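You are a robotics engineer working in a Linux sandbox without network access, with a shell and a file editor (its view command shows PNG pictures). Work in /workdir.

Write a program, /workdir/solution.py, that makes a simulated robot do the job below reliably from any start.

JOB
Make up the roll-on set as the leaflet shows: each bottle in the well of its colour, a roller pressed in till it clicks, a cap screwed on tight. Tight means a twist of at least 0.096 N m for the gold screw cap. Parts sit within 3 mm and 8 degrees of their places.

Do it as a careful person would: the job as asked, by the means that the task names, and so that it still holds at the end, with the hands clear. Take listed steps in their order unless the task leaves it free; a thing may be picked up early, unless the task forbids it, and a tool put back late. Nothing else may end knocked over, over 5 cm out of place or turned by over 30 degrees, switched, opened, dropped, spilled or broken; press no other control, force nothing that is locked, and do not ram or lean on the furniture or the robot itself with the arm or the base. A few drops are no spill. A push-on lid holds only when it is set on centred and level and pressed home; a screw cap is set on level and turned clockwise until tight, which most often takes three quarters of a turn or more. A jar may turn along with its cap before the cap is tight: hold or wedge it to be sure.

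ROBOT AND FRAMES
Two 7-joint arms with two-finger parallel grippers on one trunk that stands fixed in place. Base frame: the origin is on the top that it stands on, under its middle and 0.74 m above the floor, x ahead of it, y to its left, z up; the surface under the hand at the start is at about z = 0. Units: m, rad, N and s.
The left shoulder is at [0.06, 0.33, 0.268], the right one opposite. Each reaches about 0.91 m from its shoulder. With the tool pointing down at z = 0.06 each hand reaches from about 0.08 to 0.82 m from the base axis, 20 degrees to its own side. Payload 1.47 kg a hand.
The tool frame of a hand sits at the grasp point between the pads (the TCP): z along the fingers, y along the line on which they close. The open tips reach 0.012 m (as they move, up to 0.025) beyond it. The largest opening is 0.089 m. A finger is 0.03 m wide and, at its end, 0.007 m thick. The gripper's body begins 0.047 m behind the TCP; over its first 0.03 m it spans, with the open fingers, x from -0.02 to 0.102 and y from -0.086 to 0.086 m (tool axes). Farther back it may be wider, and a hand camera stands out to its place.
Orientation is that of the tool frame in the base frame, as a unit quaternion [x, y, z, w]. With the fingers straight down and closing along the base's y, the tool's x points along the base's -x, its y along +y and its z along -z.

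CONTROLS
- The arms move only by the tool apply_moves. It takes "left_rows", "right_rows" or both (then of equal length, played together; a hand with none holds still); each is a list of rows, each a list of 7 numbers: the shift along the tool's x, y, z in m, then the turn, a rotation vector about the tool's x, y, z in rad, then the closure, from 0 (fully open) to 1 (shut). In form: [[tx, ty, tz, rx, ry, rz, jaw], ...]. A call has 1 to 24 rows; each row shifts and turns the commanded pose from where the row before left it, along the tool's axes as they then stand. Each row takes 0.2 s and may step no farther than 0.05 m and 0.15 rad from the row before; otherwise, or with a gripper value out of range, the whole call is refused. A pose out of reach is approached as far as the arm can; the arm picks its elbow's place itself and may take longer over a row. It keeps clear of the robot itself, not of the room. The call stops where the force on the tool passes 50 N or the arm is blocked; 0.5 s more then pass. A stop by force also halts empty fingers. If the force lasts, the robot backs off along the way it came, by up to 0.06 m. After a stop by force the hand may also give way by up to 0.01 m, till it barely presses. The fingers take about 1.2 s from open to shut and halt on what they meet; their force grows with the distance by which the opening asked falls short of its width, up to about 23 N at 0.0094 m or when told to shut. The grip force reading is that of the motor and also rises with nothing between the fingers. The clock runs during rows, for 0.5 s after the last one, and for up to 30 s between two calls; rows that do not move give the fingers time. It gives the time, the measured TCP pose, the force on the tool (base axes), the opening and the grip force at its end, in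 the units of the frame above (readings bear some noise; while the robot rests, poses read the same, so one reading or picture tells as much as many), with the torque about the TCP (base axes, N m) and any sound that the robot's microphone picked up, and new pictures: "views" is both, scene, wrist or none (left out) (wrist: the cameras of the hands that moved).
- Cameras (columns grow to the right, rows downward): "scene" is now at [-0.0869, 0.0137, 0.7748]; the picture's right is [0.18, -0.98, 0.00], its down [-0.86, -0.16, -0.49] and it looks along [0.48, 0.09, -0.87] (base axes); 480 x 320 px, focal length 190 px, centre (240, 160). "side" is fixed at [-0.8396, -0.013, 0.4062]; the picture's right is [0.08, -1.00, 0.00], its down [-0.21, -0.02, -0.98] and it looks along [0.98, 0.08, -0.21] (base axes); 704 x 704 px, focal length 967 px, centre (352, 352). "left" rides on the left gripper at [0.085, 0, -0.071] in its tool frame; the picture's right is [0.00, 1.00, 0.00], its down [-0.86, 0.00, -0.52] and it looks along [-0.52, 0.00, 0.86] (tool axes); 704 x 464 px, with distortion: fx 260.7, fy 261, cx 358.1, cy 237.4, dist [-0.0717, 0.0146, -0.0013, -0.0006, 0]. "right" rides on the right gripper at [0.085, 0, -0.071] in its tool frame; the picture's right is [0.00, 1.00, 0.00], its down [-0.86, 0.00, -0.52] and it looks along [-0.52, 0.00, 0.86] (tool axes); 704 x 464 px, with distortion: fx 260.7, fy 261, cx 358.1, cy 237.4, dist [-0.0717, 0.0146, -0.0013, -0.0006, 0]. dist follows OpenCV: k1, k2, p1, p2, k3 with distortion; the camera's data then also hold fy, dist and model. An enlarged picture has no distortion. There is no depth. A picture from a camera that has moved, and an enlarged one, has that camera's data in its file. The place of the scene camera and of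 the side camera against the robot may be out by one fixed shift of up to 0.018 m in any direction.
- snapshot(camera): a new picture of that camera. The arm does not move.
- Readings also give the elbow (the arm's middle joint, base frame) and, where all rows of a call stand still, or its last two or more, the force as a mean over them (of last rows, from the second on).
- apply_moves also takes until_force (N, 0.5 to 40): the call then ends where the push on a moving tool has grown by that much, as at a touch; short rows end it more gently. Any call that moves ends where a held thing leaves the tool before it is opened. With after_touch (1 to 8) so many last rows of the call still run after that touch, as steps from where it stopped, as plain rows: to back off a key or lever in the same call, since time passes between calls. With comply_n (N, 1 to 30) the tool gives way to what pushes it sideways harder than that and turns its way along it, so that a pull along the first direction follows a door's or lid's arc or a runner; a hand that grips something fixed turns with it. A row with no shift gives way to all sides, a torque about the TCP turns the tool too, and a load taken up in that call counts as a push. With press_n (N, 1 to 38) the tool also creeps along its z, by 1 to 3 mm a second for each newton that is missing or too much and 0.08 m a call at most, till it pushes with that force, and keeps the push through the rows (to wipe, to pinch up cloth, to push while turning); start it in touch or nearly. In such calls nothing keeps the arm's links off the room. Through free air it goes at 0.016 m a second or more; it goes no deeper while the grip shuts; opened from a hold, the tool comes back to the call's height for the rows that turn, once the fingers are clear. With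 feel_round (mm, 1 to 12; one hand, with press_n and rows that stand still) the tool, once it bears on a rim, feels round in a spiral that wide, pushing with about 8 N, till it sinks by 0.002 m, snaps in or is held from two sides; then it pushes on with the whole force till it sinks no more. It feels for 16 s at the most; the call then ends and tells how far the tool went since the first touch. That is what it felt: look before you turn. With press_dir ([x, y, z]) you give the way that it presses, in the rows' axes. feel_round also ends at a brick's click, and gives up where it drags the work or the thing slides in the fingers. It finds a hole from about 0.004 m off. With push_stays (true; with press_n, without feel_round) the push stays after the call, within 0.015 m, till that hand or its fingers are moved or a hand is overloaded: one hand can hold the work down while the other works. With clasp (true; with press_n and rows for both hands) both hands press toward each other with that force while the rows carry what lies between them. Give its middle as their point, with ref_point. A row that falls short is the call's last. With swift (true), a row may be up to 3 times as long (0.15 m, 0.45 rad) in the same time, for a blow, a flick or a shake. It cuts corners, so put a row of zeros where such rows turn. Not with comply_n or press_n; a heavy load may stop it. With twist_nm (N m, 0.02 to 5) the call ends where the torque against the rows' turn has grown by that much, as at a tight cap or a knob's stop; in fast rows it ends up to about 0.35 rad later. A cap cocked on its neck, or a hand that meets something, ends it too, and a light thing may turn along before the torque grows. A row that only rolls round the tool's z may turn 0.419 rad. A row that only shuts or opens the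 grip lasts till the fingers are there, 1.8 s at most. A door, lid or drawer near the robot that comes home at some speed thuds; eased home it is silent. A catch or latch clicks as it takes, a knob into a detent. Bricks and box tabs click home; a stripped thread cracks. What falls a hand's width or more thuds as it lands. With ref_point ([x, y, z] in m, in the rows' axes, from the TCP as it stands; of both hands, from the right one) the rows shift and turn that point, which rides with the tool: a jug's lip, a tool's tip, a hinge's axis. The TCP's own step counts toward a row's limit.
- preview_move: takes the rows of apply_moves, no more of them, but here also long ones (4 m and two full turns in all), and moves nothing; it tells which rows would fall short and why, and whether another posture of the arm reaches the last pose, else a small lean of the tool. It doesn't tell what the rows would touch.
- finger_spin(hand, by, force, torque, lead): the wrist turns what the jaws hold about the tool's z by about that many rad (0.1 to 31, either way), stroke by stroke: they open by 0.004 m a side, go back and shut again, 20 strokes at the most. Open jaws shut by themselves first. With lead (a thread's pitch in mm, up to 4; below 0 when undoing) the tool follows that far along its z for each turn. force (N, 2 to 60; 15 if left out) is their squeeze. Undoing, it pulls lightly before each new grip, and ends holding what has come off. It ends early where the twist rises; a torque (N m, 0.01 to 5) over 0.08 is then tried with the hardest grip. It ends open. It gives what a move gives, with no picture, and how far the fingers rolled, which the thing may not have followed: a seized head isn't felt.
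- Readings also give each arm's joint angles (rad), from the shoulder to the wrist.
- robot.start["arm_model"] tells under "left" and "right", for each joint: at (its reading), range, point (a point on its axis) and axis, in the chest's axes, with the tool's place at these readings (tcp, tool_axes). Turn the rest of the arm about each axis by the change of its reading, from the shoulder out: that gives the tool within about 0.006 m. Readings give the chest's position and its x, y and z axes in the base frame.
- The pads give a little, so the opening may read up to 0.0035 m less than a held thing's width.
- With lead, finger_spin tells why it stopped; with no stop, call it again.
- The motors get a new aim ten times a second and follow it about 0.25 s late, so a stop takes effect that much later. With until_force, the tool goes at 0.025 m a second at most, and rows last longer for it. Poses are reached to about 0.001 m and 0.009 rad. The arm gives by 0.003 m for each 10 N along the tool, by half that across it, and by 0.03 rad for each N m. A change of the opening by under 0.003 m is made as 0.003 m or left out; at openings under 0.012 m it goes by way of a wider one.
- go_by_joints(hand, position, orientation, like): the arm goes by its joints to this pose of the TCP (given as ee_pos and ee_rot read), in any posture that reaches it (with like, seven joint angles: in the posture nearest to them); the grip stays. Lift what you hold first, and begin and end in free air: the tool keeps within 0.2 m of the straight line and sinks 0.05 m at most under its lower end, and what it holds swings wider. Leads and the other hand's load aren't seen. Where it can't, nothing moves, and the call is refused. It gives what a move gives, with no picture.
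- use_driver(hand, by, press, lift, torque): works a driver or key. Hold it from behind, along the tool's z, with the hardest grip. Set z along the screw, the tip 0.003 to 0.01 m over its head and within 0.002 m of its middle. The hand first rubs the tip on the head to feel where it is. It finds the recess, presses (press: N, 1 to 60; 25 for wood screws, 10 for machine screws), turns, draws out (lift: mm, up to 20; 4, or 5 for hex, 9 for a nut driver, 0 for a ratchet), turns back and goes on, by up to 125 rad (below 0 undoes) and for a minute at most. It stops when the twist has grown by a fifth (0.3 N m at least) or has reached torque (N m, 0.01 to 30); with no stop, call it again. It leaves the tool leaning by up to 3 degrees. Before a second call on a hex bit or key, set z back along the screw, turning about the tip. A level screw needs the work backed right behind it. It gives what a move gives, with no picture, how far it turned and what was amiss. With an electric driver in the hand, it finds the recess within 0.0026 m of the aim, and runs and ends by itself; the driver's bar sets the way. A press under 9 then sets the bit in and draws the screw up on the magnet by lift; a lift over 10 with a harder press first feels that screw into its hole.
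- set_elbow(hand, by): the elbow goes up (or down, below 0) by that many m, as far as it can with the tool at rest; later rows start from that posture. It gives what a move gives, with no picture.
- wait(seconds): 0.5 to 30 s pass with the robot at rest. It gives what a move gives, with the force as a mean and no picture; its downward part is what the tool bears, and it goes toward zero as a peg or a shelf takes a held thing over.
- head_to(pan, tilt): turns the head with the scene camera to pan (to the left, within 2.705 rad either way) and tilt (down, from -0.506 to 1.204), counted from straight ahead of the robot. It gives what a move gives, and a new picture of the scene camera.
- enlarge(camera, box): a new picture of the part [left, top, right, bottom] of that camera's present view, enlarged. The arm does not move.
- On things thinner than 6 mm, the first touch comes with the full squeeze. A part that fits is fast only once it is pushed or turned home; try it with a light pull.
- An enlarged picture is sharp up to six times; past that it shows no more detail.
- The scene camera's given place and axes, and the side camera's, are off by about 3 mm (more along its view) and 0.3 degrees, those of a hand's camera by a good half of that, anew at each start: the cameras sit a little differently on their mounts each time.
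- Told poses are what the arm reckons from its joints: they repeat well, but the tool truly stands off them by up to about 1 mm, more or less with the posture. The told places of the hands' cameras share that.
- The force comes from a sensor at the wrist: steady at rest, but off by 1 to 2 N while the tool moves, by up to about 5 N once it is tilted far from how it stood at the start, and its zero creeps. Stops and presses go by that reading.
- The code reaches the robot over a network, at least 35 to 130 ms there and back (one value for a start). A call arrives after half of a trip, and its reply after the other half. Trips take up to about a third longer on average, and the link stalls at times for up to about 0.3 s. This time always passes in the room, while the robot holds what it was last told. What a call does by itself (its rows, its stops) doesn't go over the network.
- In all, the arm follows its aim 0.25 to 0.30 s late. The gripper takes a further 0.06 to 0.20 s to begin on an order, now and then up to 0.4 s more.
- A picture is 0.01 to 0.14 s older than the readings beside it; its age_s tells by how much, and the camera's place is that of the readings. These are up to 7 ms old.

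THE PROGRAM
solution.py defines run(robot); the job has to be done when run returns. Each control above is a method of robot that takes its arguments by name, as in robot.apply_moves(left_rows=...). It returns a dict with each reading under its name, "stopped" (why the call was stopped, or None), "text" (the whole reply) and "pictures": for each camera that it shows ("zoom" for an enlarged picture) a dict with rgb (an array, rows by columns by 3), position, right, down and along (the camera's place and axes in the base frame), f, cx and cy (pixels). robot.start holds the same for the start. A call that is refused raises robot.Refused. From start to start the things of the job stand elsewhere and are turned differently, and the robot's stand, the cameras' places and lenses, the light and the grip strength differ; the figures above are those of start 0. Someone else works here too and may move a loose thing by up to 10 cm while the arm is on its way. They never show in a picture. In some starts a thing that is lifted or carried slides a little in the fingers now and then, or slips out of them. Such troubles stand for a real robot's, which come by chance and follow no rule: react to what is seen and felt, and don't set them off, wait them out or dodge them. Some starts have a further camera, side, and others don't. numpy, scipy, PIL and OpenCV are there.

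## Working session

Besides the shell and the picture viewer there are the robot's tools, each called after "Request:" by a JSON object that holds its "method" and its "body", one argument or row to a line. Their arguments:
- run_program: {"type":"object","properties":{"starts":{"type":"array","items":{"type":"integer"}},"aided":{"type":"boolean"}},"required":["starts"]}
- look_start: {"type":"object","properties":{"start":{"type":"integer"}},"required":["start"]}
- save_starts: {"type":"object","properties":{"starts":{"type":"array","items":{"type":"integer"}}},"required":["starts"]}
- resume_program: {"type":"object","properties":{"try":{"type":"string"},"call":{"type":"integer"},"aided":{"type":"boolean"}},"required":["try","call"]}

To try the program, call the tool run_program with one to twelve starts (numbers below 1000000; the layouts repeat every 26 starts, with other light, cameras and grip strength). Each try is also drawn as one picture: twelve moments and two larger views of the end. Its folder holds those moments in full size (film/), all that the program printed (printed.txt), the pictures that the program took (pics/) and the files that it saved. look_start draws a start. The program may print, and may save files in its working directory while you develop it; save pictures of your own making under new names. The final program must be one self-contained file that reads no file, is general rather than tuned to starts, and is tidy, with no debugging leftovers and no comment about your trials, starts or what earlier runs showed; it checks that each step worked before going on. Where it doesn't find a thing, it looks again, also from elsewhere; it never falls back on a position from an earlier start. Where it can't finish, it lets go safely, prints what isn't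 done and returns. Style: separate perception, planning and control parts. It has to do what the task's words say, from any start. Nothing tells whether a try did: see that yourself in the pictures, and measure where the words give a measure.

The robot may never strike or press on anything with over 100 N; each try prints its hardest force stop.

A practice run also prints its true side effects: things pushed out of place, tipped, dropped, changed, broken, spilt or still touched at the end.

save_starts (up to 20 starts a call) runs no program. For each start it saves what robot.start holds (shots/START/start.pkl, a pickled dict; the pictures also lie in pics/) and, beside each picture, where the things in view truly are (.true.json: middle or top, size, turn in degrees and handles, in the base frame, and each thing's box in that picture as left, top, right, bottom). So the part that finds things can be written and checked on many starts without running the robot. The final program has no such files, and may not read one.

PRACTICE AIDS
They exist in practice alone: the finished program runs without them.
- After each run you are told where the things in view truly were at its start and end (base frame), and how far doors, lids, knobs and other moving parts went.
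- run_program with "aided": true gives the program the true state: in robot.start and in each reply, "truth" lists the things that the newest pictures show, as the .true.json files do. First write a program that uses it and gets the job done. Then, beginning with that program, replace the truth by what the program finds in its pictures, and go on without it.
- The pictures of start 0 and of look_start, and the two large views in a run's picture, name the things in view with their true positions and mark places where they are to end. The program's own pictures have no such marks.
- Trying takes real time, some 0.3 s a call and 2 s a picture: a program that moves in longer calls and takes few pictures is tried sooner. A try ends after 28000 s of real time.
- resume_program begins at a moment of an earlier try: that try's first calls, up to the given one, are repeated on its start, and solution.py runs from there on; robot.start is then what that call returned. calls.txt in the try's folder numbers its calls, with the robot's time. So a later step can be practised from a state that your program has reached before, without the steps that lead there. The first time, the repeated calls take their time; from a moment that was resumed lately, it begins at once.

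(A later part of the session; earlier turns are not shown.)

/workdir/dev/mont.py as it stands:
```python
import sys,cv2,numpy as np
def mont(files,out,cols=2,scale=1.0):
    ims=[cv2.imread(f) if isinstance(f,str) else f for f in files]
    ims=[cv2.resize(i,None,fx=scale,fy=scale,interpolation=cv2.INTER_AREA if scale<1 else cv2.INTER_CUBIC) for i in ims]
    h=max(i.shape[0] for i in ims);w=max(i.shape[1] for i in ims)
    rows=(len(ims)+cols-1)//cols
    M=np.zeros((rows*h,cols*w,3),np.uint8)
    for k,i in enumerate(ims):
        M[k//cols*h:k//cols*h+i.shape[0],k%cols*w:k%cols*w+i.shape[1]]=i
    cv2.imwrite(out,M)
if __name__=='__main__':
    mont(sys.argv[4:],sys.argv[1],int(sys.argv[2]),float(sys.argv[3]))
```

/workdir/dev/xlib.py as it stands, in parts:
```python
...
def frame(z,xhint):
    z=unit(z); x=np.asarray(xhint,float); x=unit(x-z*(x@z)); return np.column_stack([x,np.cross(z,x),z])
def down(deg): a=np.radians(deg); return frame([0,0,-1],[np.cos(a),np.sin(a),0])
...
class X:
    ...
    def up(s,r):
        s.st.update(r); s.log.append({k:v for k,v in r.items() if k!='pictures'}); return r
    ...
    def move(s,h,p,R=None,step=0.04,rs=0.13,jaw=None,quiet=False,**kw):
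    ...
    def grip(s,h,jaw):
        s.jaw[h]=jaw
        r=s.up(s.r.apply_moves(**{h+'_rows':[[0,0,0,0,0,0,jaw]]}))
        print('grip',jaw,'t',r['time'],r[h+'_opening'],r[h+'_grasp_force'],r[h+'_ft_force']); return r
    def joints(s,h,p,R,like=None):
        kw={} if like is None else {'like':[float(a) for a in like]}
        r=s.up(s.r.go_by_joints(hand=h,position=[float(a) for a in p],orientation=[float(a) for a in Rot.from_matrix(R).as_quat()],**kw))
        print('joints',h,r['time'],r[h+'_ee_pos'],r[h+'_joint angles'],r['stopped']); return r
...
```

View /workdir/dev/m1.png

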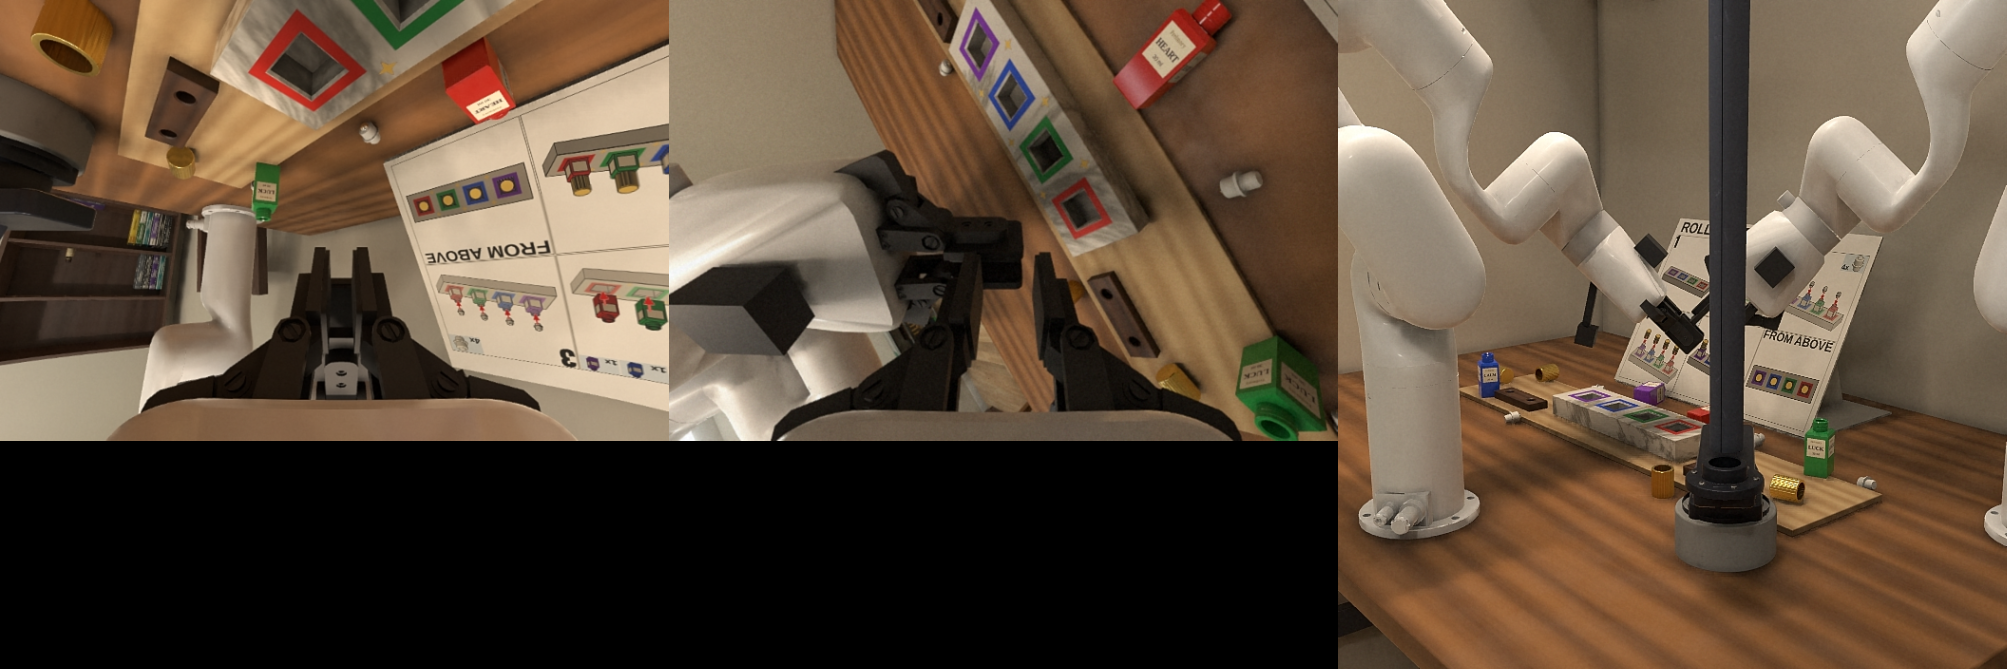

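```bash
cd /workdir; cat > dev/e3.py <<'E'
def run(robot):
    x=X(robot); t=time.time()
    x.move('right',[0.25,-0.25,0.34])
    x.move('left',[0.40,0.40,0.10],down(200))
    robot.enlarge(camera='left',box=[208,230,508,430])
    x.grip('left',1-40/88.8)
    robot.enlarge(camera='left',box=[268,235,448,355])
    x.grip('left',1-14/88.8)
    robot.enlarge(camera='left',box=[298,245,418,325])
    x.grip('left',0)
    x.move('left',[0.345,0.20,0.10],down(180))
    for i in range(7):
        r=x.up(robot.apply_moves(left_rows=[[0.0003*(i>0),0.0003*(i>0),0,0,0,0,0]]))
        p=robot.enlarge(camera='left',box=[150,130,330,250])['pictures']['zoom']
        print(r['left_ee_pos'],r['left_ee_rot'],r['left_joint angles'],p['position'],p['along'],p['right'],p['f'],p['cx'],p['cy'])
    x.move('left',[0.30,0.16,0.30],down(180))
    robot.snapshot(camera='left')
    x.joints('left',[0.22,0.10,0.22],frame([-0.5,-0.3,-0.8],[0,0,-1]),[0.8,-0.3,0,2.5,0,1.4,-2.4])
    robot.snapshot(camera='left')
    x.joints('left',[0.35,0.35,0.30],down(45),[0.1,-0.3,0,2.5,0,1.4,0.8])
    robot.snapshot(camera='left')
    x.joints('right',[0.20,-0.14,0.22],frame([-0.4,0.3,-0.8],[1,0,0]),[0.8,-0.3,0,2.5,0,1.4,0.8])
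    robot.snapshot(camera='right')
    x.joints('right',[0.25,-0.2,0.33],down(-45),[0.6,-0.3,0,2.5,0,1.4,1.4])
    robot.snapshot(camera='right')
    robot.snapshot(camera='side')
    print('real',time.time()-t)
E
cat dev/xlib.py dev/e3.py > solution.py
```

```text
(no output)
```

Request:
{"method": "run_program", "body": {
  "starts": [0]
}}

```text
start 0: the program crashed; ended at 19 s after 26 calls; force stops 0; side effects: none; picture: runs/007_start0/film.png
truly, at the start (base frame, m): purple roll-on bottle middle [0.515, 0.125, 0.014], turned -111.0 degrees; blue roll-on bottle middle [0.506, 0.377, 0.042], turned -155.0 degrees; green roll-on bottle middle [0.197, -0.107, 0.042], turned 68.0 degrees; red roll-on bottle middle [0.392, 0.03, 0.014], turned 139.0 degrees; roller ball insert middle [0.55, 0.215, 0.008], turned 30.0 degrees; roller ball insert middle [0.393, 0.312, 0.009], turned -177.0 degrees; roller ball insert middle [0.317, -0.034, 0.009], turned -140.0 degrees; roller ball insert middle [0.168, -0.159, 0.008], turned -6.0 degrees; gold screw cap middle [0.587, 0.378, 0.022], turned 45.0 degrees; gold screw cap middle [0.603, 0.307, 0.022], turned -43.0 degrees; gold screw cap middle [0.139, 0.074, 0.016], turned 107.0 degrees; gold screw cap middle [0.114, -0.066, 0.022], turned -118.0 degrees; roll-on set leaflet middle [0.556, -0.018, 0.133], turned -134.0 degrees; marble oil stand middle [0.339, 0.134, 0.024], turned -135.0 degrees; roll-on board middle [0.339, 0.134, 0.011], turned -135.0 degrees
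truly, at the end (base frame, m): purple roll-on bottle middle [0.515, 0.125, 0.014], turned -111.0 degrees; blue roll-on bottle middle [0.506, 0.377, 0.042], turned -155.0 degrees; green roll-on bottle middle [0.197, -0.107, 0.042], turned 68.0 degrees; red roll-on bottle middle [0.392, 0.03, 0.014], turned 139.0 degrees; roller ball insert middle [0.55, 0.215, 0.008], turned 30.0 degrees; roller ball insert middle [0.393, 0.312, 0.009], turned -177.0 degrees; roller ball insert middle [0.317, -0.034, 0.009], turned -140.0 degrees; roller ball insert middle [0.168, -0.159, 0.008], turned -6.0 degrees; gold screw cap middle [0.587, 0.378, 0.022], turned 45.0 degrees; gold screw cap middle [0.603, 0.307, 0.022], turned -43.0 degrees; gold screw cap middle [0.139, 0.074, 0.016], turned 107.0 degrees; gold screw cap middle [0.114, -0.066, 0.022], turned -118.0 degrees; marble oil stand middle [0.339, 0.134, 0.024], turned -135.0 degrees; roll-on board middle [0.339, 0.134, 0.011], turned -135.0 degrees; roll-on set leaflet middle [0.556, -0.018, 0.133], turned -134.0 degrees
8, 0.693, -2.59] [0.2592 0.2001 0.1712] [ 0.5188 -0.0043 -0.8549] [ 0.0013  1.     -0.0043] 953.7 803.8 411.8
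[0.3443, 0.1999, 0.1004] [0.001, 1.0, -0.002, 0.001] [0.749, -0.333, -0.342, 2.768, -0.168, 0.693, -2.59] [0.2592 0.2001 0.1712] [ 0.5188 -0.0042 -0.8549] [ 0.0013  1.     -0.0041] 953.7 803.8 411.8
[0.3443, 0.1999, 0.1004] [0.001, 1.0, -0.002, 0.001] [0.749, -0.333, -0.342, 2.768, -0.168, 0.693, -2.59] [0.2592 0.2001 0.1712] [ 0.5188 -0.0042 -0.8549] [ 0.0014  1.     -0.0041] 953.7 803.8 411.8
[0.344, 0.2008, 0.1005] [0.001, 1.0, -0.002, 0.001] [0.745, -0.335, -0.344, 2.77, -0.169, 0.693, -2.592] [0.2592 0.2011 0.1711] [ 0.5188 -0.0041 -0.855 ] [ 0.0011  1.     -0.0041] 953.7 803.8 411.8
[0.344, 0.2007, 0.1005] [0.001, 1.0, -0.002, 0.001] [0.747, -0.335, -0.344, 2.77, -0.169, 0.693, -2.592] [0.2593 0.201  0.1711] [ 0.5188 -0.0042 -0.8549] [ 0.0013  1.     -0.004 ] 953.7 803.8 411.8
[0.3429, 0.2015, 0.1004] [0.001, 1.0, -0.002, 0.001] [0.744, -0.34, -0.344, 2.775, -0.173, 0.693, -2.59] [0.2584 0.2017 0.1711] [ 0.5187 -0.0041 -0.8549] [ 0.001   1.     -0.0041] 953.7 803.8 411.8
[0.3438, 0.2012, 0.1006] [0.001, 1.0, -0.002, 0.001] [0.745, -0.337, -0.344, 2.772, -0.171, 0.693, -2.592] [0.2586 0.2015 0.1712] [ 0.5187 -0.0042 -0.8549] [ 0.0013  1.     -0.004 ] 953.7 803.8 411.8
left t 18.7 at [0.2997 0.1598 0.3007] err mm [-0.3 -0.2  0.7] rot [ 0.     0.002 -0.   ] J [0.812, -0.648, -0.143, 2.395, -0.087, 1.393, -2.431] F [0.1, 0.3, 0.2]
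Traceback (most recent call last):
  File "solution.py", line 65, in run
    x.joints('left',[0.22,0.10,0.22],frame([-0.5,-0.3,-0.8],[0,0,-1]),[0.8,-0.3,0,2.5,0,1.4,-2.4])
    ~~~~~~~~^^^^^^^^^^^^^^^^^^^^^^^^^^^^^^^^^^^^^^^^^^^^^^^^^^^^^^^^^^^^^^^^^^^^^^^^^^^^^^^^^^^^^^
  File "solution.py", line 40, in joints
    r=s.up(s.r.go_by_joints(hand=h,position=[float(a) for a in p],orientation=[float(a) for a in Rot.from_matrix(R).as_quat()],**kw))
           ~~~~~~~~~~~~~~~~^^^^^^^^^^^^^^^^^^^^^^^^^^^^^^^^^^^^^^^^^^^^^^^^^^^^^^^^^^^^^^^^^^^^^^^^^^^^^^^^^^^^^^^^^^^^^^^^^^^^^^^^^
Refused: it found no way there; nothing moved
```

```bash
cd /workdir; d=$(ls -d runs/*|tail -1); cat $d/printed.txt; ls $d/pics/*png|tail -n +5|xargs -n1 basename|tr '\n' ' '; python3 dev/mont.py dev/m1.png 3 0.95 $(ls $d/pics/*png | tail -n +5|head -4) $(ls $d/pics/*png | tail -6|head -5)
```

```text
right t 2.2 at [ 0.2498 -0.2505  0.3404] err mm [-0.2 -0.5  0.4] rot [-0.002 -0.002 -0.   ] J [0.564, -0.948, -0.091, 2.433, -0.072, 1.651, -2.635] F [0.0, 0.1, -0.3]
left t 4.2 at [0.3997 0.4003 0.0997] err mm [-0.3  0.3 -0.3] rot [ 0.002   0.0003 -0.0026] J [0.463, -0.239, -0.688, 2.651, -0.236, 0.691, -2.817] F [0.0, 0.0, 0.2]
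grip 0.5495495495495495 t 5.6 0.0396 0.1 [0.0, 0.0, 0.0]
grip 0.8423423423423424 t 7.1 0.0136 0.0 [0.1, 0.1, 0.1]
grip 0 t 9.0 0.0883 0.2 [0.2, -0.1, 0.2]
left t 10.8 at [0.3441 0.1993 0.1007] err mm [-0.9 -0.7  0.7] rot [ 0.002 -0.002  0.002] J [0.749, -0.332, -0.339, 2.768, -0.171, 0.693, -2.587] F [0.1, 0.2, 0.1]
[0.3443, 0.1999, 0.1004] [0.001, 1.0, -0.002, 0.001] [0.749, -0.333, -0.342, 2.768, -0.168, 0.693, -2.59] [0.2592 0.2001 0.1712] [ 0.5188 -0.0043 -0.8549] [ 0.0013  1.     -0.0043] 953.7 803.8 411.8
[0.3443, 0.1999, 0.1004] [0.001, 1.0, -0.002, 0.001] [0.749, -0.333, -0.342, 2.768, -0.168, 0.693, -2.59] [0.2592 0.2001 0.1712] [ 0.5188 -0.0042 -0.8549] [ 0.0013  1.     -0.0041] 953.7 803.8 411.8
[0.3443, 0.1999, 0.1004] [0.001, 1.0, -0.002, 0.001] [0.749, -0.333, -0.342, 2.768, -0.168, 0.693, -2.59] [0.2592 0.2001 0.1712] [ 0.5188 -0.0042 -0.8549] [ 0.0014  1.     -0.0041] 953.7 803.8 411.8
[0.344, 0.2008, 0.1005] [0.001, 1.0, -0.002, 0.001] [0.745, -0.335, -0.344, 2.77, -0.169, 0.693, -2.592] [0.2592 0.2011 0.1711] [ 0.5188 -0.0041 -0.855 ] [ 0.0011  1.     -0.0041] 953.7 803.8 411.8
[0.344, 0.2007, 0.1005] [0.001, 1.0, -0.002, 0.001] [0.747, -0.335, -0.344, 2.77, -0.169, 0.693, -2.592] [0.2593 0.201  0.1711] [ 0.5188 -0.0042 -0.8549] [ 0.0013  1.     -0.004 ] 953.7 803.8 411.8
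[0.3429, 0.2015, 0.1004] [0.001, 1.0, -0.002, 0.001] [0.744, -0.34, -0.344, 2.775, -0.173, 0.693, -2.59] [0.2584 0.2017 0.1711] [ 0.5187 -0.0041 -0.8549] [ 0.001   1.     -0.0041] 953.7 803.8 411.8
[0.3438, 0.2012, 0.1006] [0.001, 1.0, -0.002, 0.001] [0.745, -0.337, -0.344, 2.772, -0.171, 0.693, -2.592] [0.2586 0.2015 0.1712] [ 0.5187 -0.0042 -0.8549] [ 0.0013  1.     -0.004 ] 953.7 803.8 411.8
left t 18.7 at [0.2997 0.1598 0.3007] err mm [-0.3 -0.2  0.7] rot [ 0.     0.002 -0.   ] J [0.812, -0.648, -0.143, 2.395, -0.087, 1.393, -2.431] F [0.1, 0.3, 0.2]
Traceback (most recent call last):
  File "solution.py", line 65, in run
    x.joints('left',[0.22,0.10,0.22],frame([-0.5,-0.3,-0.8],[0,0,-1]),[0.8,-0.3,0,2.5,0,1.4,-2.4])
    ~~~~~~~~^^^^^^^^^^^^^^^^^^^^^^^^^^^^^^^^^^^^^^^^^^^^^^^^^^^^^^^^^^^^^^^^^^^^^^^^^^^^^^^^^^^^^^
  File "solution.py", line 40, in joints
    r=s.up(s.r.go_by_joints(hand=h,position=[float(a) for a in p],orientation=[float(a) for a in Rot.from_matrix(R).as_quat()],**kw))
           ~~~~~~~~~~~~~~~~^^^^^^^^^^^^^^^^^^^^^^^^^^^^^^^^^^^^^^^^^^^^^^^^^^^^^^^^^^^^^^^^^^^^^^^^^^^^^^^^^^^^^^^^^^^^^^^^^^^^^^^^^
Refused: it found no way there; nothing moved
003_zoom.png 006_zoom.png 008_zoom.png 013_zoom.png 015_zoom.png 017_zoom.png 019_zoom.png 021_zoom.png 024_zoom.png 026_zoom.png 028_left.png 
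```

View /workdir/dev/m1.png

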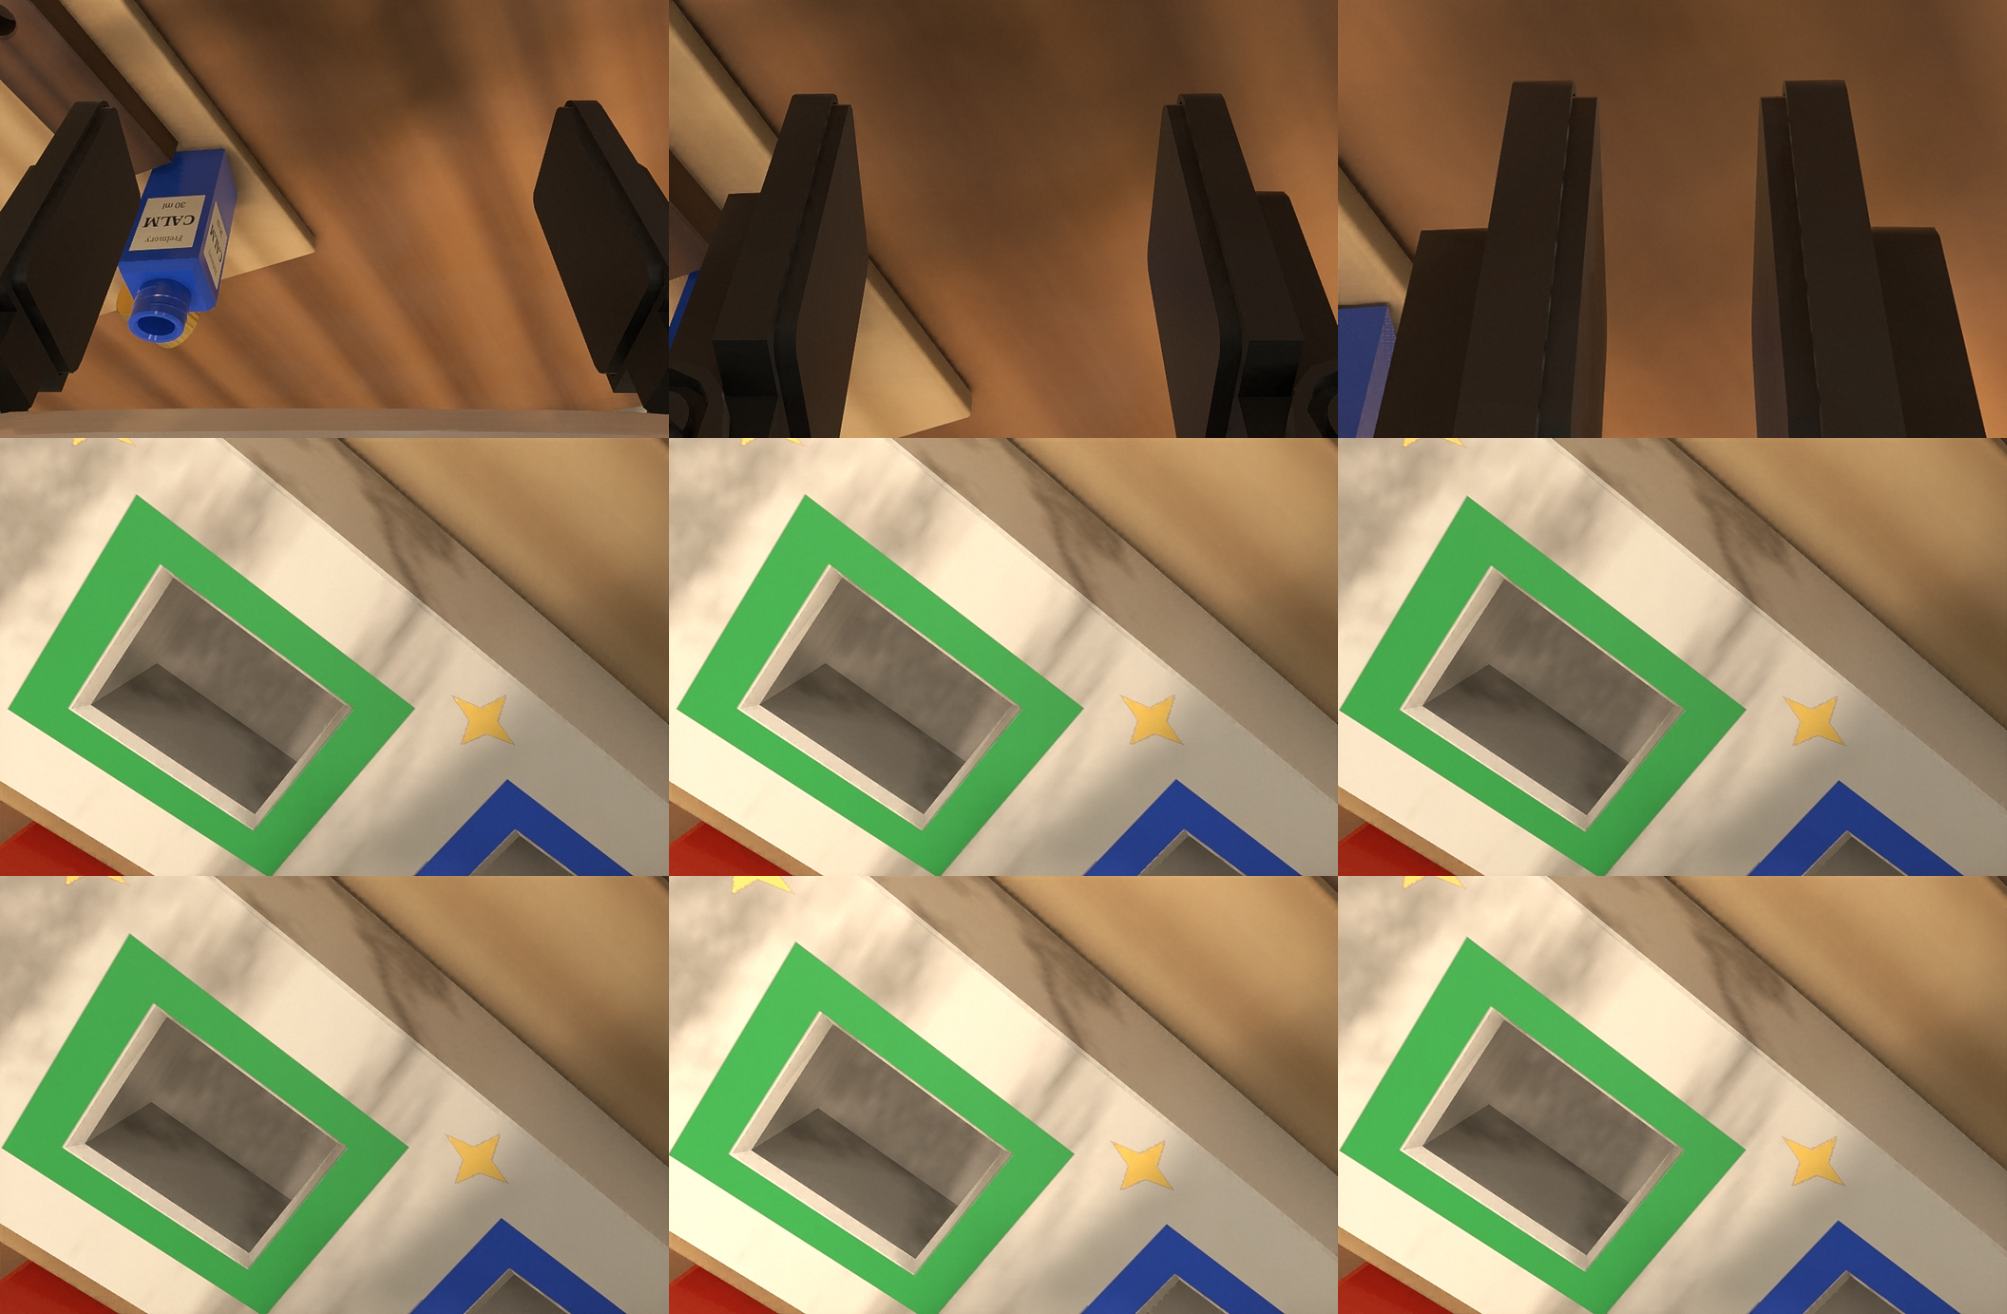

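```bash
cd /workdir; cat > dev/e4.py <<'E'
def run(robot):
    x=X(robot); t=time.time()
    x.move('right',[0.25,-0.25,0.34])
    def tryj(*a):
        try: x.joints(*a); robot.snapshot(camera=a[0])
        except robot.Refused as e: print('refused',a[0],a[1],e)
    tryj('left',[0.30,0.2,0.25],frame([-0.3,-0.2,-0.8],[-1,-0.7,0]),[0.8,-0.3,0,2.5,0,1.4,-2.4])
    tryj('left',[0.25,0.05,0.25],frame([-0.5,0.0,-0.7],[1,0,0]),[0.8,-0.3,0,2.5,0,1.4,0.8])
    tryj('left',[0.35,0.35,0.30],down(-135),[0.1,-0.3,0,2.5,0,1.4,2.4])
    tryj('left',[0.6,0.3,0.30],down(60),[0.1,-0.3,0,2.5,0,1.4,-1])
    tryj('right',[0.12,-0.16,0.22],down(-60),[1.2,-0.3,0,2.5,0,1.4,2])
    tryj('right',[0.3,-0.25,0.33],down(-135),[0.6,-0.3,0,2.5,0,1.4,2.4])
    robot.enlarge(camera='side',box=[280,400,540,620])
    print('real',time.time()-t)
E
cat dev/xlib.py dev/e4.py > solution.py
```

```text
(no output)
```

Request:
{"method": "run_program", "body": {
  "starts": [0]
}}

```text
start 0: the program ran to its end; ended at 23 s after 14 calls; force stops 0; side effects: none; picture: runs/008_start0/film.png
truly, at the start (base frame, m): purple roll-on bottle middle [0.515, 0.125, 0.014], turned -111.0 degrees; blue roll-on bottle middle [0.506, 0.377, 0.042], turned -155.0 degrees; green roll-on bottle middle [0.197, -0.107, 0.042], turned 68.0 degrees; red roll-on bottle middle [0.392, 0.03, 0.014], turned 139.0 degrees; roller ball insert middle [0.55, 0.215, 0.008], turned 30.0 degrees; roller ball insert middle [0.393, 0.312, 0.009], turned -177.0 degrees; roller ball insert middle [0.317, -0.034, 0.009], turned -140.0 degrees; roller ball insert middle [0.168, -0.159, 0.008], turned -6.0 degrees; gold screw cap middle [0.587, 0.378, 0.022], turned 45.0 degrees; gold screw cap middle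 [0.603, 0.307, 0.022], turned -43.0 degrees; gold screw cap middle [0.139, 0.074, 0.016], turned 107.0 degrees; gold screw cap middle [0.114, -0.066, 0.022], turned -118.0 degrees; roll-on set leaflet middle [0.556, -0.018, 0.133], turned -134.0 degrees; marble oil stand middle [0.339, 0.134, 0.024], turned -135.0 degrees; roll-on board middle [0.339, 0.134, 0.011], turned -135.0 degrees
truly, at the end (base frame, m): purple roll-on bottle middle [0.515, 0.125, 0.014], turned -111.0 degrees; blue roll-on bottle middle [0.506, 0.377, 0.042], turned -155.0 degrees; green roll-on bottle middle [0.197, -0.107, 0.042], turned 68.0 degrees; red roll-on bottle middle [0.392, 0.03, 0.014], turned 139.0 degrees; roller ball insert middle [0.55, 0.215, 0.008], turned 30.0 degrees; roller ball insert middle [0.393, 0.312, 0.009], turned -177.0 degrees; roller ball insert middle [0.317, -0.034, 0.009], turned -140.0 degrees; roller ball insert middle [0.168, -0.159, 0.008], turned -6.0 degrees; gold screw cap middle [0.587, 0.378, 0.022], turned 45.0 degrees; gold screw cap middle [0.603, 0.307, 0.022], turned -43.0 degrees; gold screw cap middle [0.139, 0.074, 0.016], turned 107.0 degrees; gold screw cap middle [0.114, -0.066, 0.022], turned -118.0 degrees; roll-on set leaflet middle [0.556, -0.018, 0.133], turned -134.0 degrees; marble oil stand middle [0.339, 0.134, 0.024], turned -135.0 degrees; roll-on board middle [0.339, 0.134, 0.011], turned -135.0 degrees
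right t 2.2 at [ 0.2497 -0.2506  0.3395] err mm [-0.3 -0.6 -0.5] rot [-0.002  0.    -0.   ] J [0.564, -0.949, -0.091, 2.436, -0.072, 1.649, -2.635] F [0.0, 0.0, -0.3]
joints left 3.6 [0.2995, 0.2004, 0.2498] [0.559, -0.496, -0.281, 2.431, 0.202, 1.459, -2.248] None
joints left 7.7 [0.2503, 0.0499, 0.2497] [0.777, -0.089, -0.079, 2.105, 0.375, 1.621, 0.623] None
joints left 11.3 [0.3499, 0.3506, 0.2995] [-1.4, -1.145, 0.763, 2.337, 0.693, 1.759, 3.058] None
joints left 14.8 [0.5998, 0.3, 0.3005] [0.929, 0.374, -1.073, 1.56, 0.333, 1.401, 0.871] None
joints right 21.1 [0.1195, -0.1599, 0.2201] [1.176, -1.148, 0.047, 2.854, 0.038, 1.436, 2.238] None
joints right 23.1 [0.3004, -0.2501, 0.33] [0.094, -0.787, 0.145, 2.388, 0.101, 1.538, 2.555] None
real 32.2914092540741
```

```bash
cd /workdir; d=$(ls -d runs/*|tail -1); cat $d/printed.txt; ls $d/pics/*png|tail -n +5|xargs -n1 basename|tr '\n' ' '; python3 dev/mont.py dev/m1.png 3 0.95 $(ls $d/pics/*png | tail -n +5)
```

```text
right t 2.2 at [ 0.2497 -0.2506  0.3395] err mm [-0.3 -0.6 -0.5] rot [-0.002  0.    -0.   ] J [0.564, -0.949, -0.091, 2.436, -0.072, 1.649, -2.635] F [0.0, 0.0, -0.3]
joints left 3.6 [0.2995, 0.2004, 0.2498] [0.559, -0.496, -0.281, 2.431, 0.202, 1.459, -2.248] None
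joints left 7.7 [0.2503, 0.0499, 0.2497] [0.777, -0.089, -0.079, 2.105, 0.375, 1.621, 0.623] None
joints left 11.3 [0.3499, 0.3506, 0.2995] [-1.4, -1.145, 0.763, 2.337, 0.693, 1.759, 3.058] None
joints left 14.8 [0.5998, 0.3, 0.3005] [0.929, 0.374, -1.073, 1.56, 0.333, 1.401, 0.871] None
joints right 21.1 [0.1195, -0.1599, 0.2201] [1.176, -1.148, 0.047, 2.854, 0.038, 1.436, 2.238] None
joints right 23.1 [0.3004, -0.2501, 0.33] [0.094, -0.787, 0.145, 2.388, 0.101, 1.538, 2.555] None
real 32.2914092540741
003_left.png 006_left.png 008_left.png 011_left.png 014_right.png 016_right.png 017_zoom.png 
```

View /workdir/dev/m1.png

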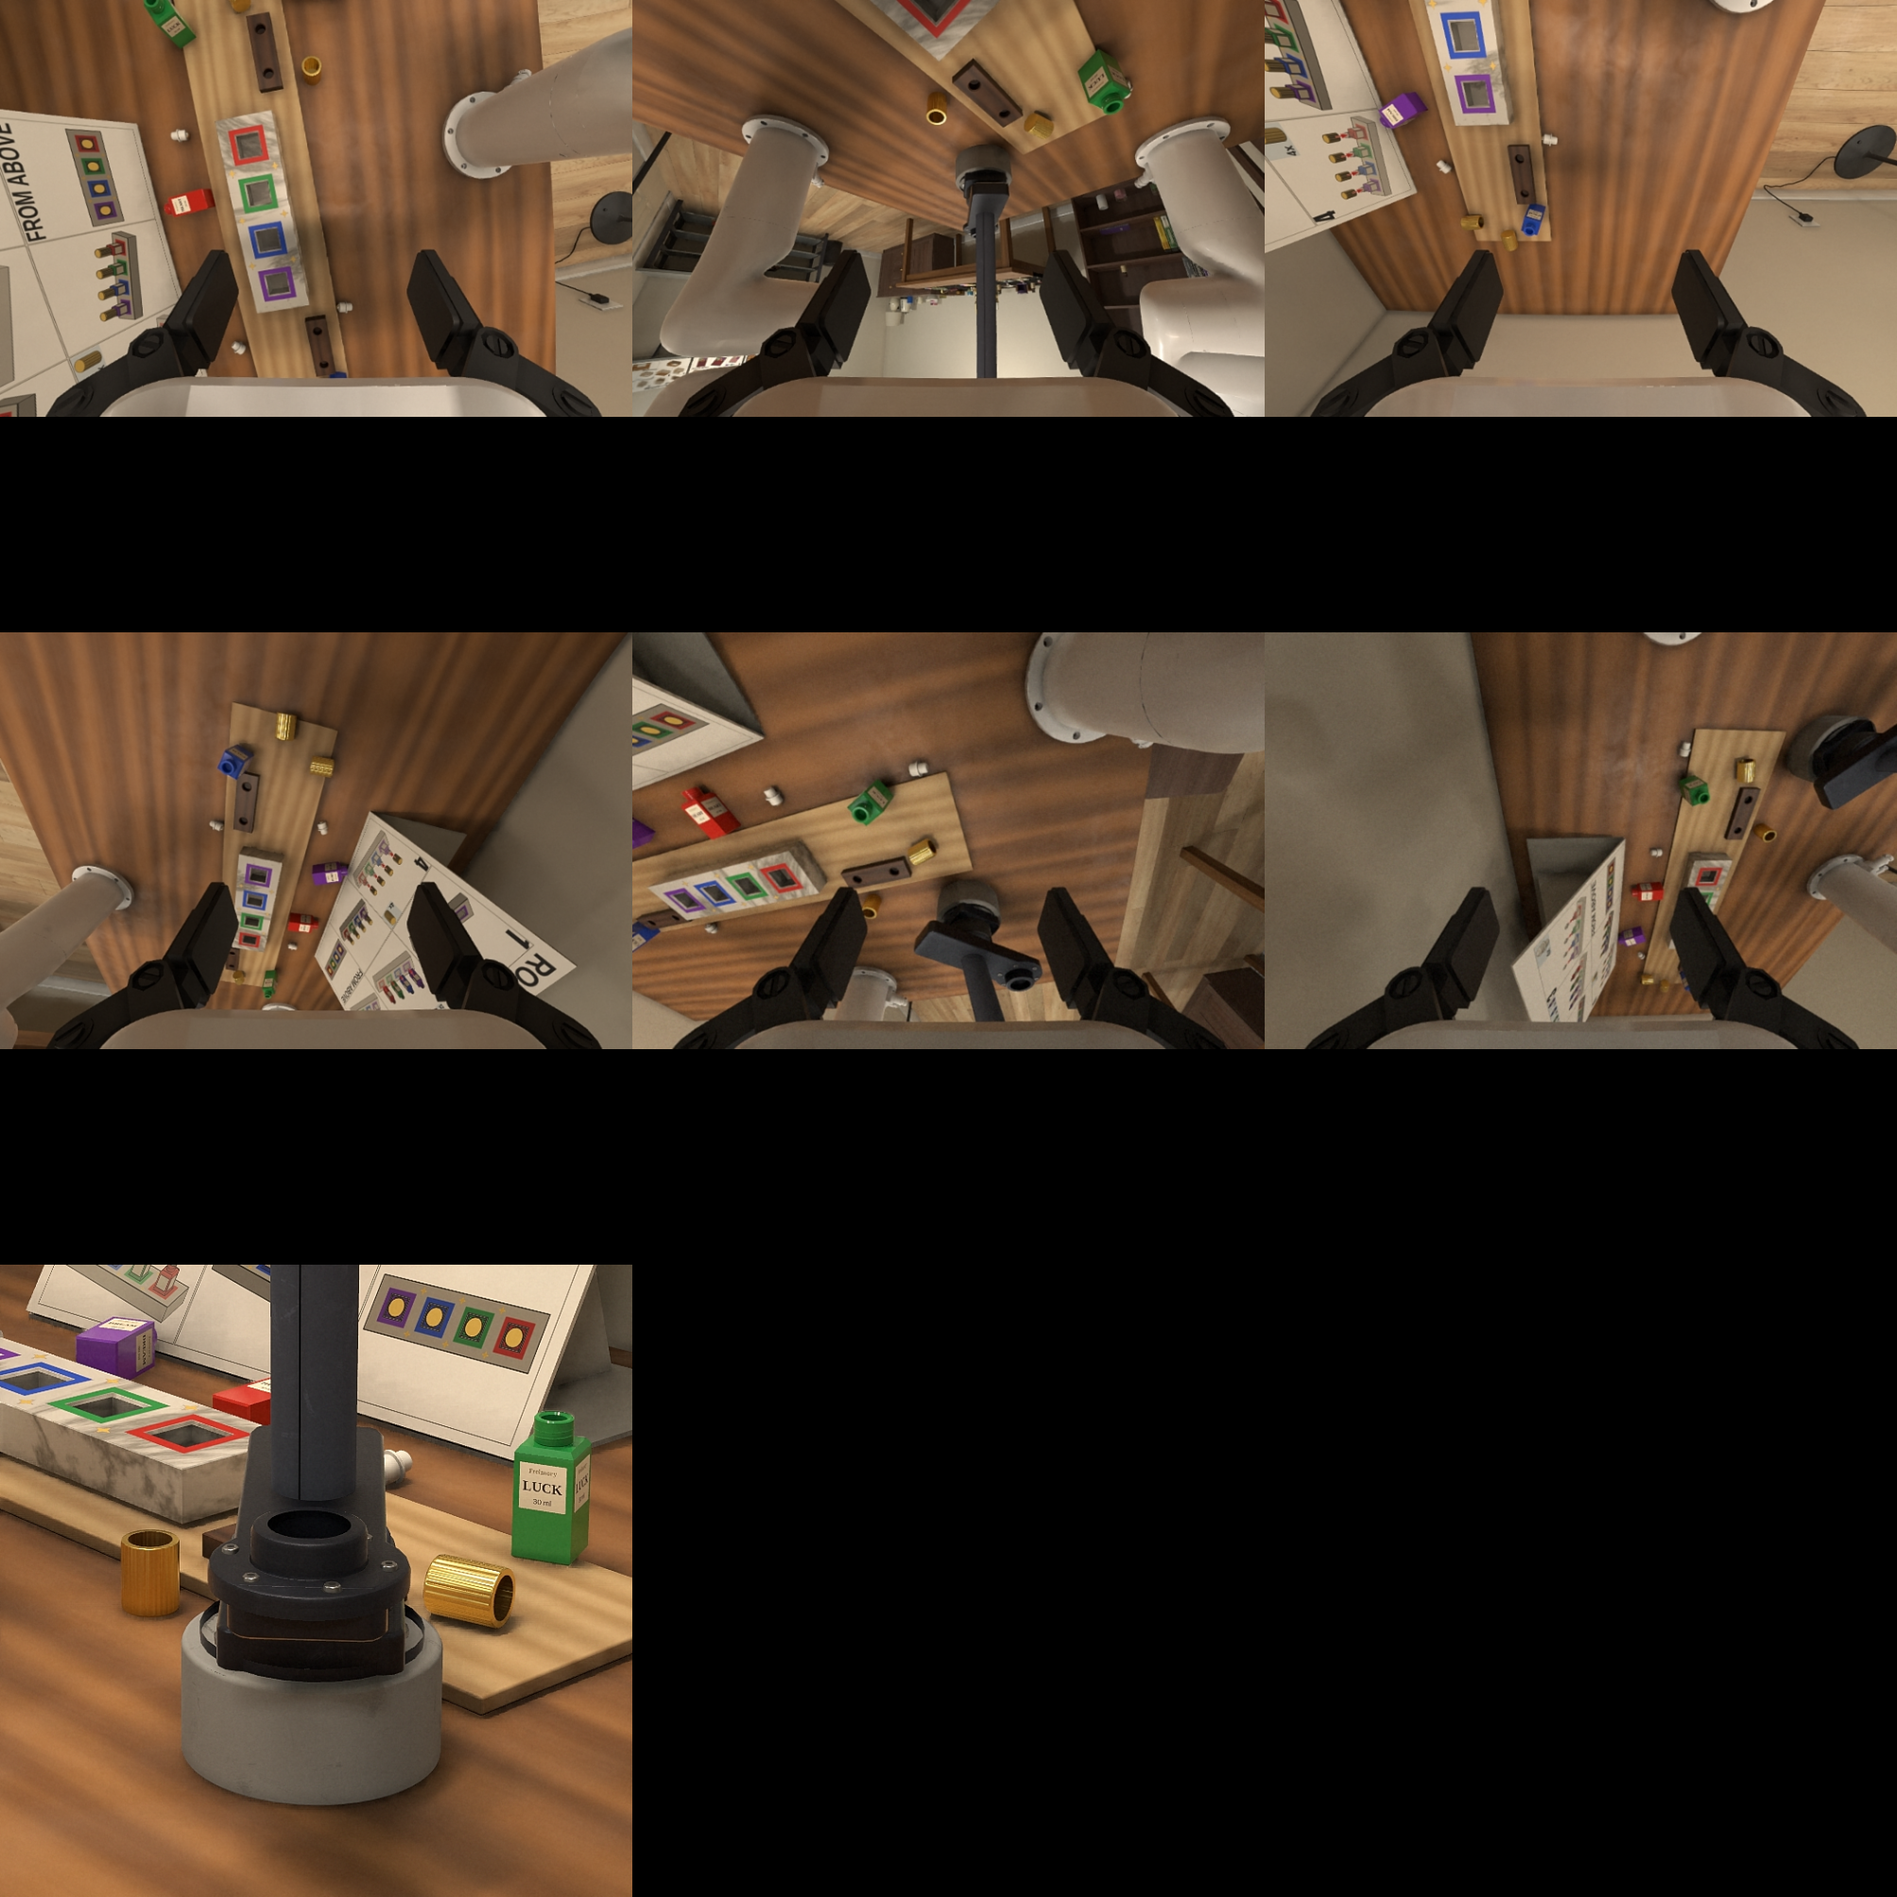

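```bash
cd /workdir; cat > dev/vtools.py <<'E'
import numpy as np, json, cv2
np.set_printoptions(precision=4,suppress=True,linewidth=200)
def load(path):
    d=json.load(open(path.replace('.png','.json'))); d={k:(np.array(v) if isinstance(v,list) else v) for k,v in d.items()}
    d['rgb']=cv2.imread(path)[:,:,::-1].copy(); return d
def Kd(p): return np.array([[p['f'],0,p['cx']],[0,p.get('fy',p['f']),p['cy']],[0,0,1.]]), np.array(p.get('dist',np.zeros(5)),float)
def ray(p,uv):
    K,D=Kd(p); n=cv2.undistortPoints(np.array(uv,float).reshape(-1,1,2),K,D).reshape(-1,2)
    d=n[:,:1]*p['right']+n[:,1:]*p['down']+p['along']; return d/np.linalg.norm(d,axis=1,keepdims=True)
def plane(p,uv,z):
    d=ray(p,uv); return p['position']+d*((z-p['position'][2])/d[:,2:])
def proj(p,X):
    K,D=Kd(p); c=(np.array(X,float).reshape(-1,3)-p['position'])@np.array([p['right'],p['down'],p['along']]).T
    uv=cv2.projectPoints(c,np.zeros(3),np.zeros(3),K,D)[0].reshape(-1,2)
    uv[(c[:,2]<0.02)|(np.hypot(c[:,0],c[:,1])>2*c[:,2])]=np.nan; return uv
def tri(*a):
    A=np.zeros((3,3));b=np.zeros(3)
    for p,uv in a:
        d=ray(p,uv)[0]; M=np.eye(3)-np.outer(d,d); A+=M;b+=M@p['position']
    X=np.linalg.solve(A,b); return X,[np.linalg.norm(proj(p,X)[0]-uv).round(1) for p,uv in a]
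def boxlines(c,h,R=np.eye(3)):
    import itertools
    V=[np.array(s) for s in itertools.product((-1,1),repeat=3)]
    return [np.linspace(c+R@(a*h),c+R@(b*h),12) for a in V for b in V if np.abs(a-b).sum()==2 and (a<=b).all()]
def cyllines(c,r,z0,z1):
    a=np.linspace(0,2*np.pi,40); return [np.c_[c[0]+r*np.cos(a),c[1]+r*np.sin(a),a*0+z] for z in (z0,z1)]
def draw(p,lines,im=None,col=(0,255,0),s=1):
    if im is None: im=cv2.resize(p['rgb'][:,:,::-1],None,fx=s,fy=s,interpolation=cv2.INTER_CUBIC)
    for L in lines:
        uv=proj(p,L)*s-0.5
        for a,b in zip(uv[:-1],uv[1:]):
            if np.isfinite(a).all() and np.isfinite(b).all(): cv2.line(im,tuple((a*16).astype(int)),tuple((b*16).astype(int)),col,1,cv2.LINE_AA,4)
    return im
E
cat > dev/t3.py <<'E'
import sys; sys.path.insert(0,'dev')
from vtools import *
from mont import mont
P=[load(f'runs/008_start0/pics/{n}.png') for n in '003_left 006_left 008_left 011_left 014_right 016_right 017_zoom'.split()]
k=1/0.9145
def m(i,u,v): return P[i],np.array([(u-644*(i%3))*k,(v-644*(i//3))*k])
B=np.array([[1,1,0],[-1,1,0],[0,0,2**.5]])/2**.5; C=np.array([0.339,0.134,0])
def bf(X): return (np.atleast_2d(X)-C)@B.T
print('walls', bf(plane(*m(2,1413,316),0)), bf(plane(*m(2,1700,321),0)),bf(plane(*m(5,1500,660),0)),bf(plane(*m(5,1545,900),0)),bf(plane(*m(3,635,648),0)))
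print('table edge',bf(plane(*m(2,1848,0),0)),bf(plane(*m(0,565,300),0)),bf(plane(*m(4,1175,710),0)),bf(plane(*m(4,1150,900),0)))
L=np.array([0.556,-0.018,0]); a=np.radians(46); LR=np.array([[np.cos(a),np.sin(a),0],[-np.sin(a),np.cos(a),0],[0,0,1]])
def lf(X): return (np.atleast_2d(X)-L)@LR.T
print('leaf foot far',lf(plane(*m(3,378,828),0.002)),lf(plane(*m(2,1442,194),0.002)),'near',lf(plane(*m(4,778,750),0.002)),lf(plane(*m(5,1655,854),0.002)))
print('leaf top',lf(plane(*m(3,587,985),0.265)),lf(plane(*m(5,1540,985),0.265)),'back',lf(plane(*m(5,1555,854),0.002)),lf(plane(*m(3,475,850),0.002)))
print('board',bf(plane(*m(3,237,715),0.009)),bf(plane(*m(3,344,744),0.009)))
lines=cyllines([-0.025,0],0.046,0,0.045)+boxlines(np.array([-0.02,0,0.105]),np.array([0.07,0.026,0.008]))+cyllines([-0.03,0],0.018,0.1,0.4)
ims=[draw(P[i],lines,s=2)[y:y+600,x:x+600] for i,x,y in ((1,500,200),(4,400,328),(5,808,0))]+[draw(P[6],lines)]
mont(ims,'dev/m1.png',2)
E
python3 dev/t3.py
```

```text
walls [[ 0.6024 -0.3851  0.    ]] [[0.6085 0.3603 0.    ]] [[-0.46   -0.3997  0.    ]] [[-0.0427 -0.4004  0.    ]] [[ 0.5657 -0.3989 -0.    ]]
table edge [[-0.014   0.4343  0.    ]] [[0.2206 0.4481 0.    ]] [[-0.6016 -0.0934  0.    ]] [[-0.6047  0.1822  0.    ]]
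leaf foot far [[0.2082 0.0882 0.002 ]] [[0.2067 0.0965 0.002 ]] near [[-0.2052  0.0958  0.002 ]] [[-0.203   0.0957  0.002 ]]
leaf top [[ 0.21   -0.0559  0.265 ]] [[-0.2026 -0.0567  0.265 ]] back [[-0.2073 -0.097   0.002 ]] [[ 0.2109 -0.0993  0.002 ]]
board [[0.3609 0.0709 0.009 ]] [[ 0.3616 -0.0765  0.009 ]]
```

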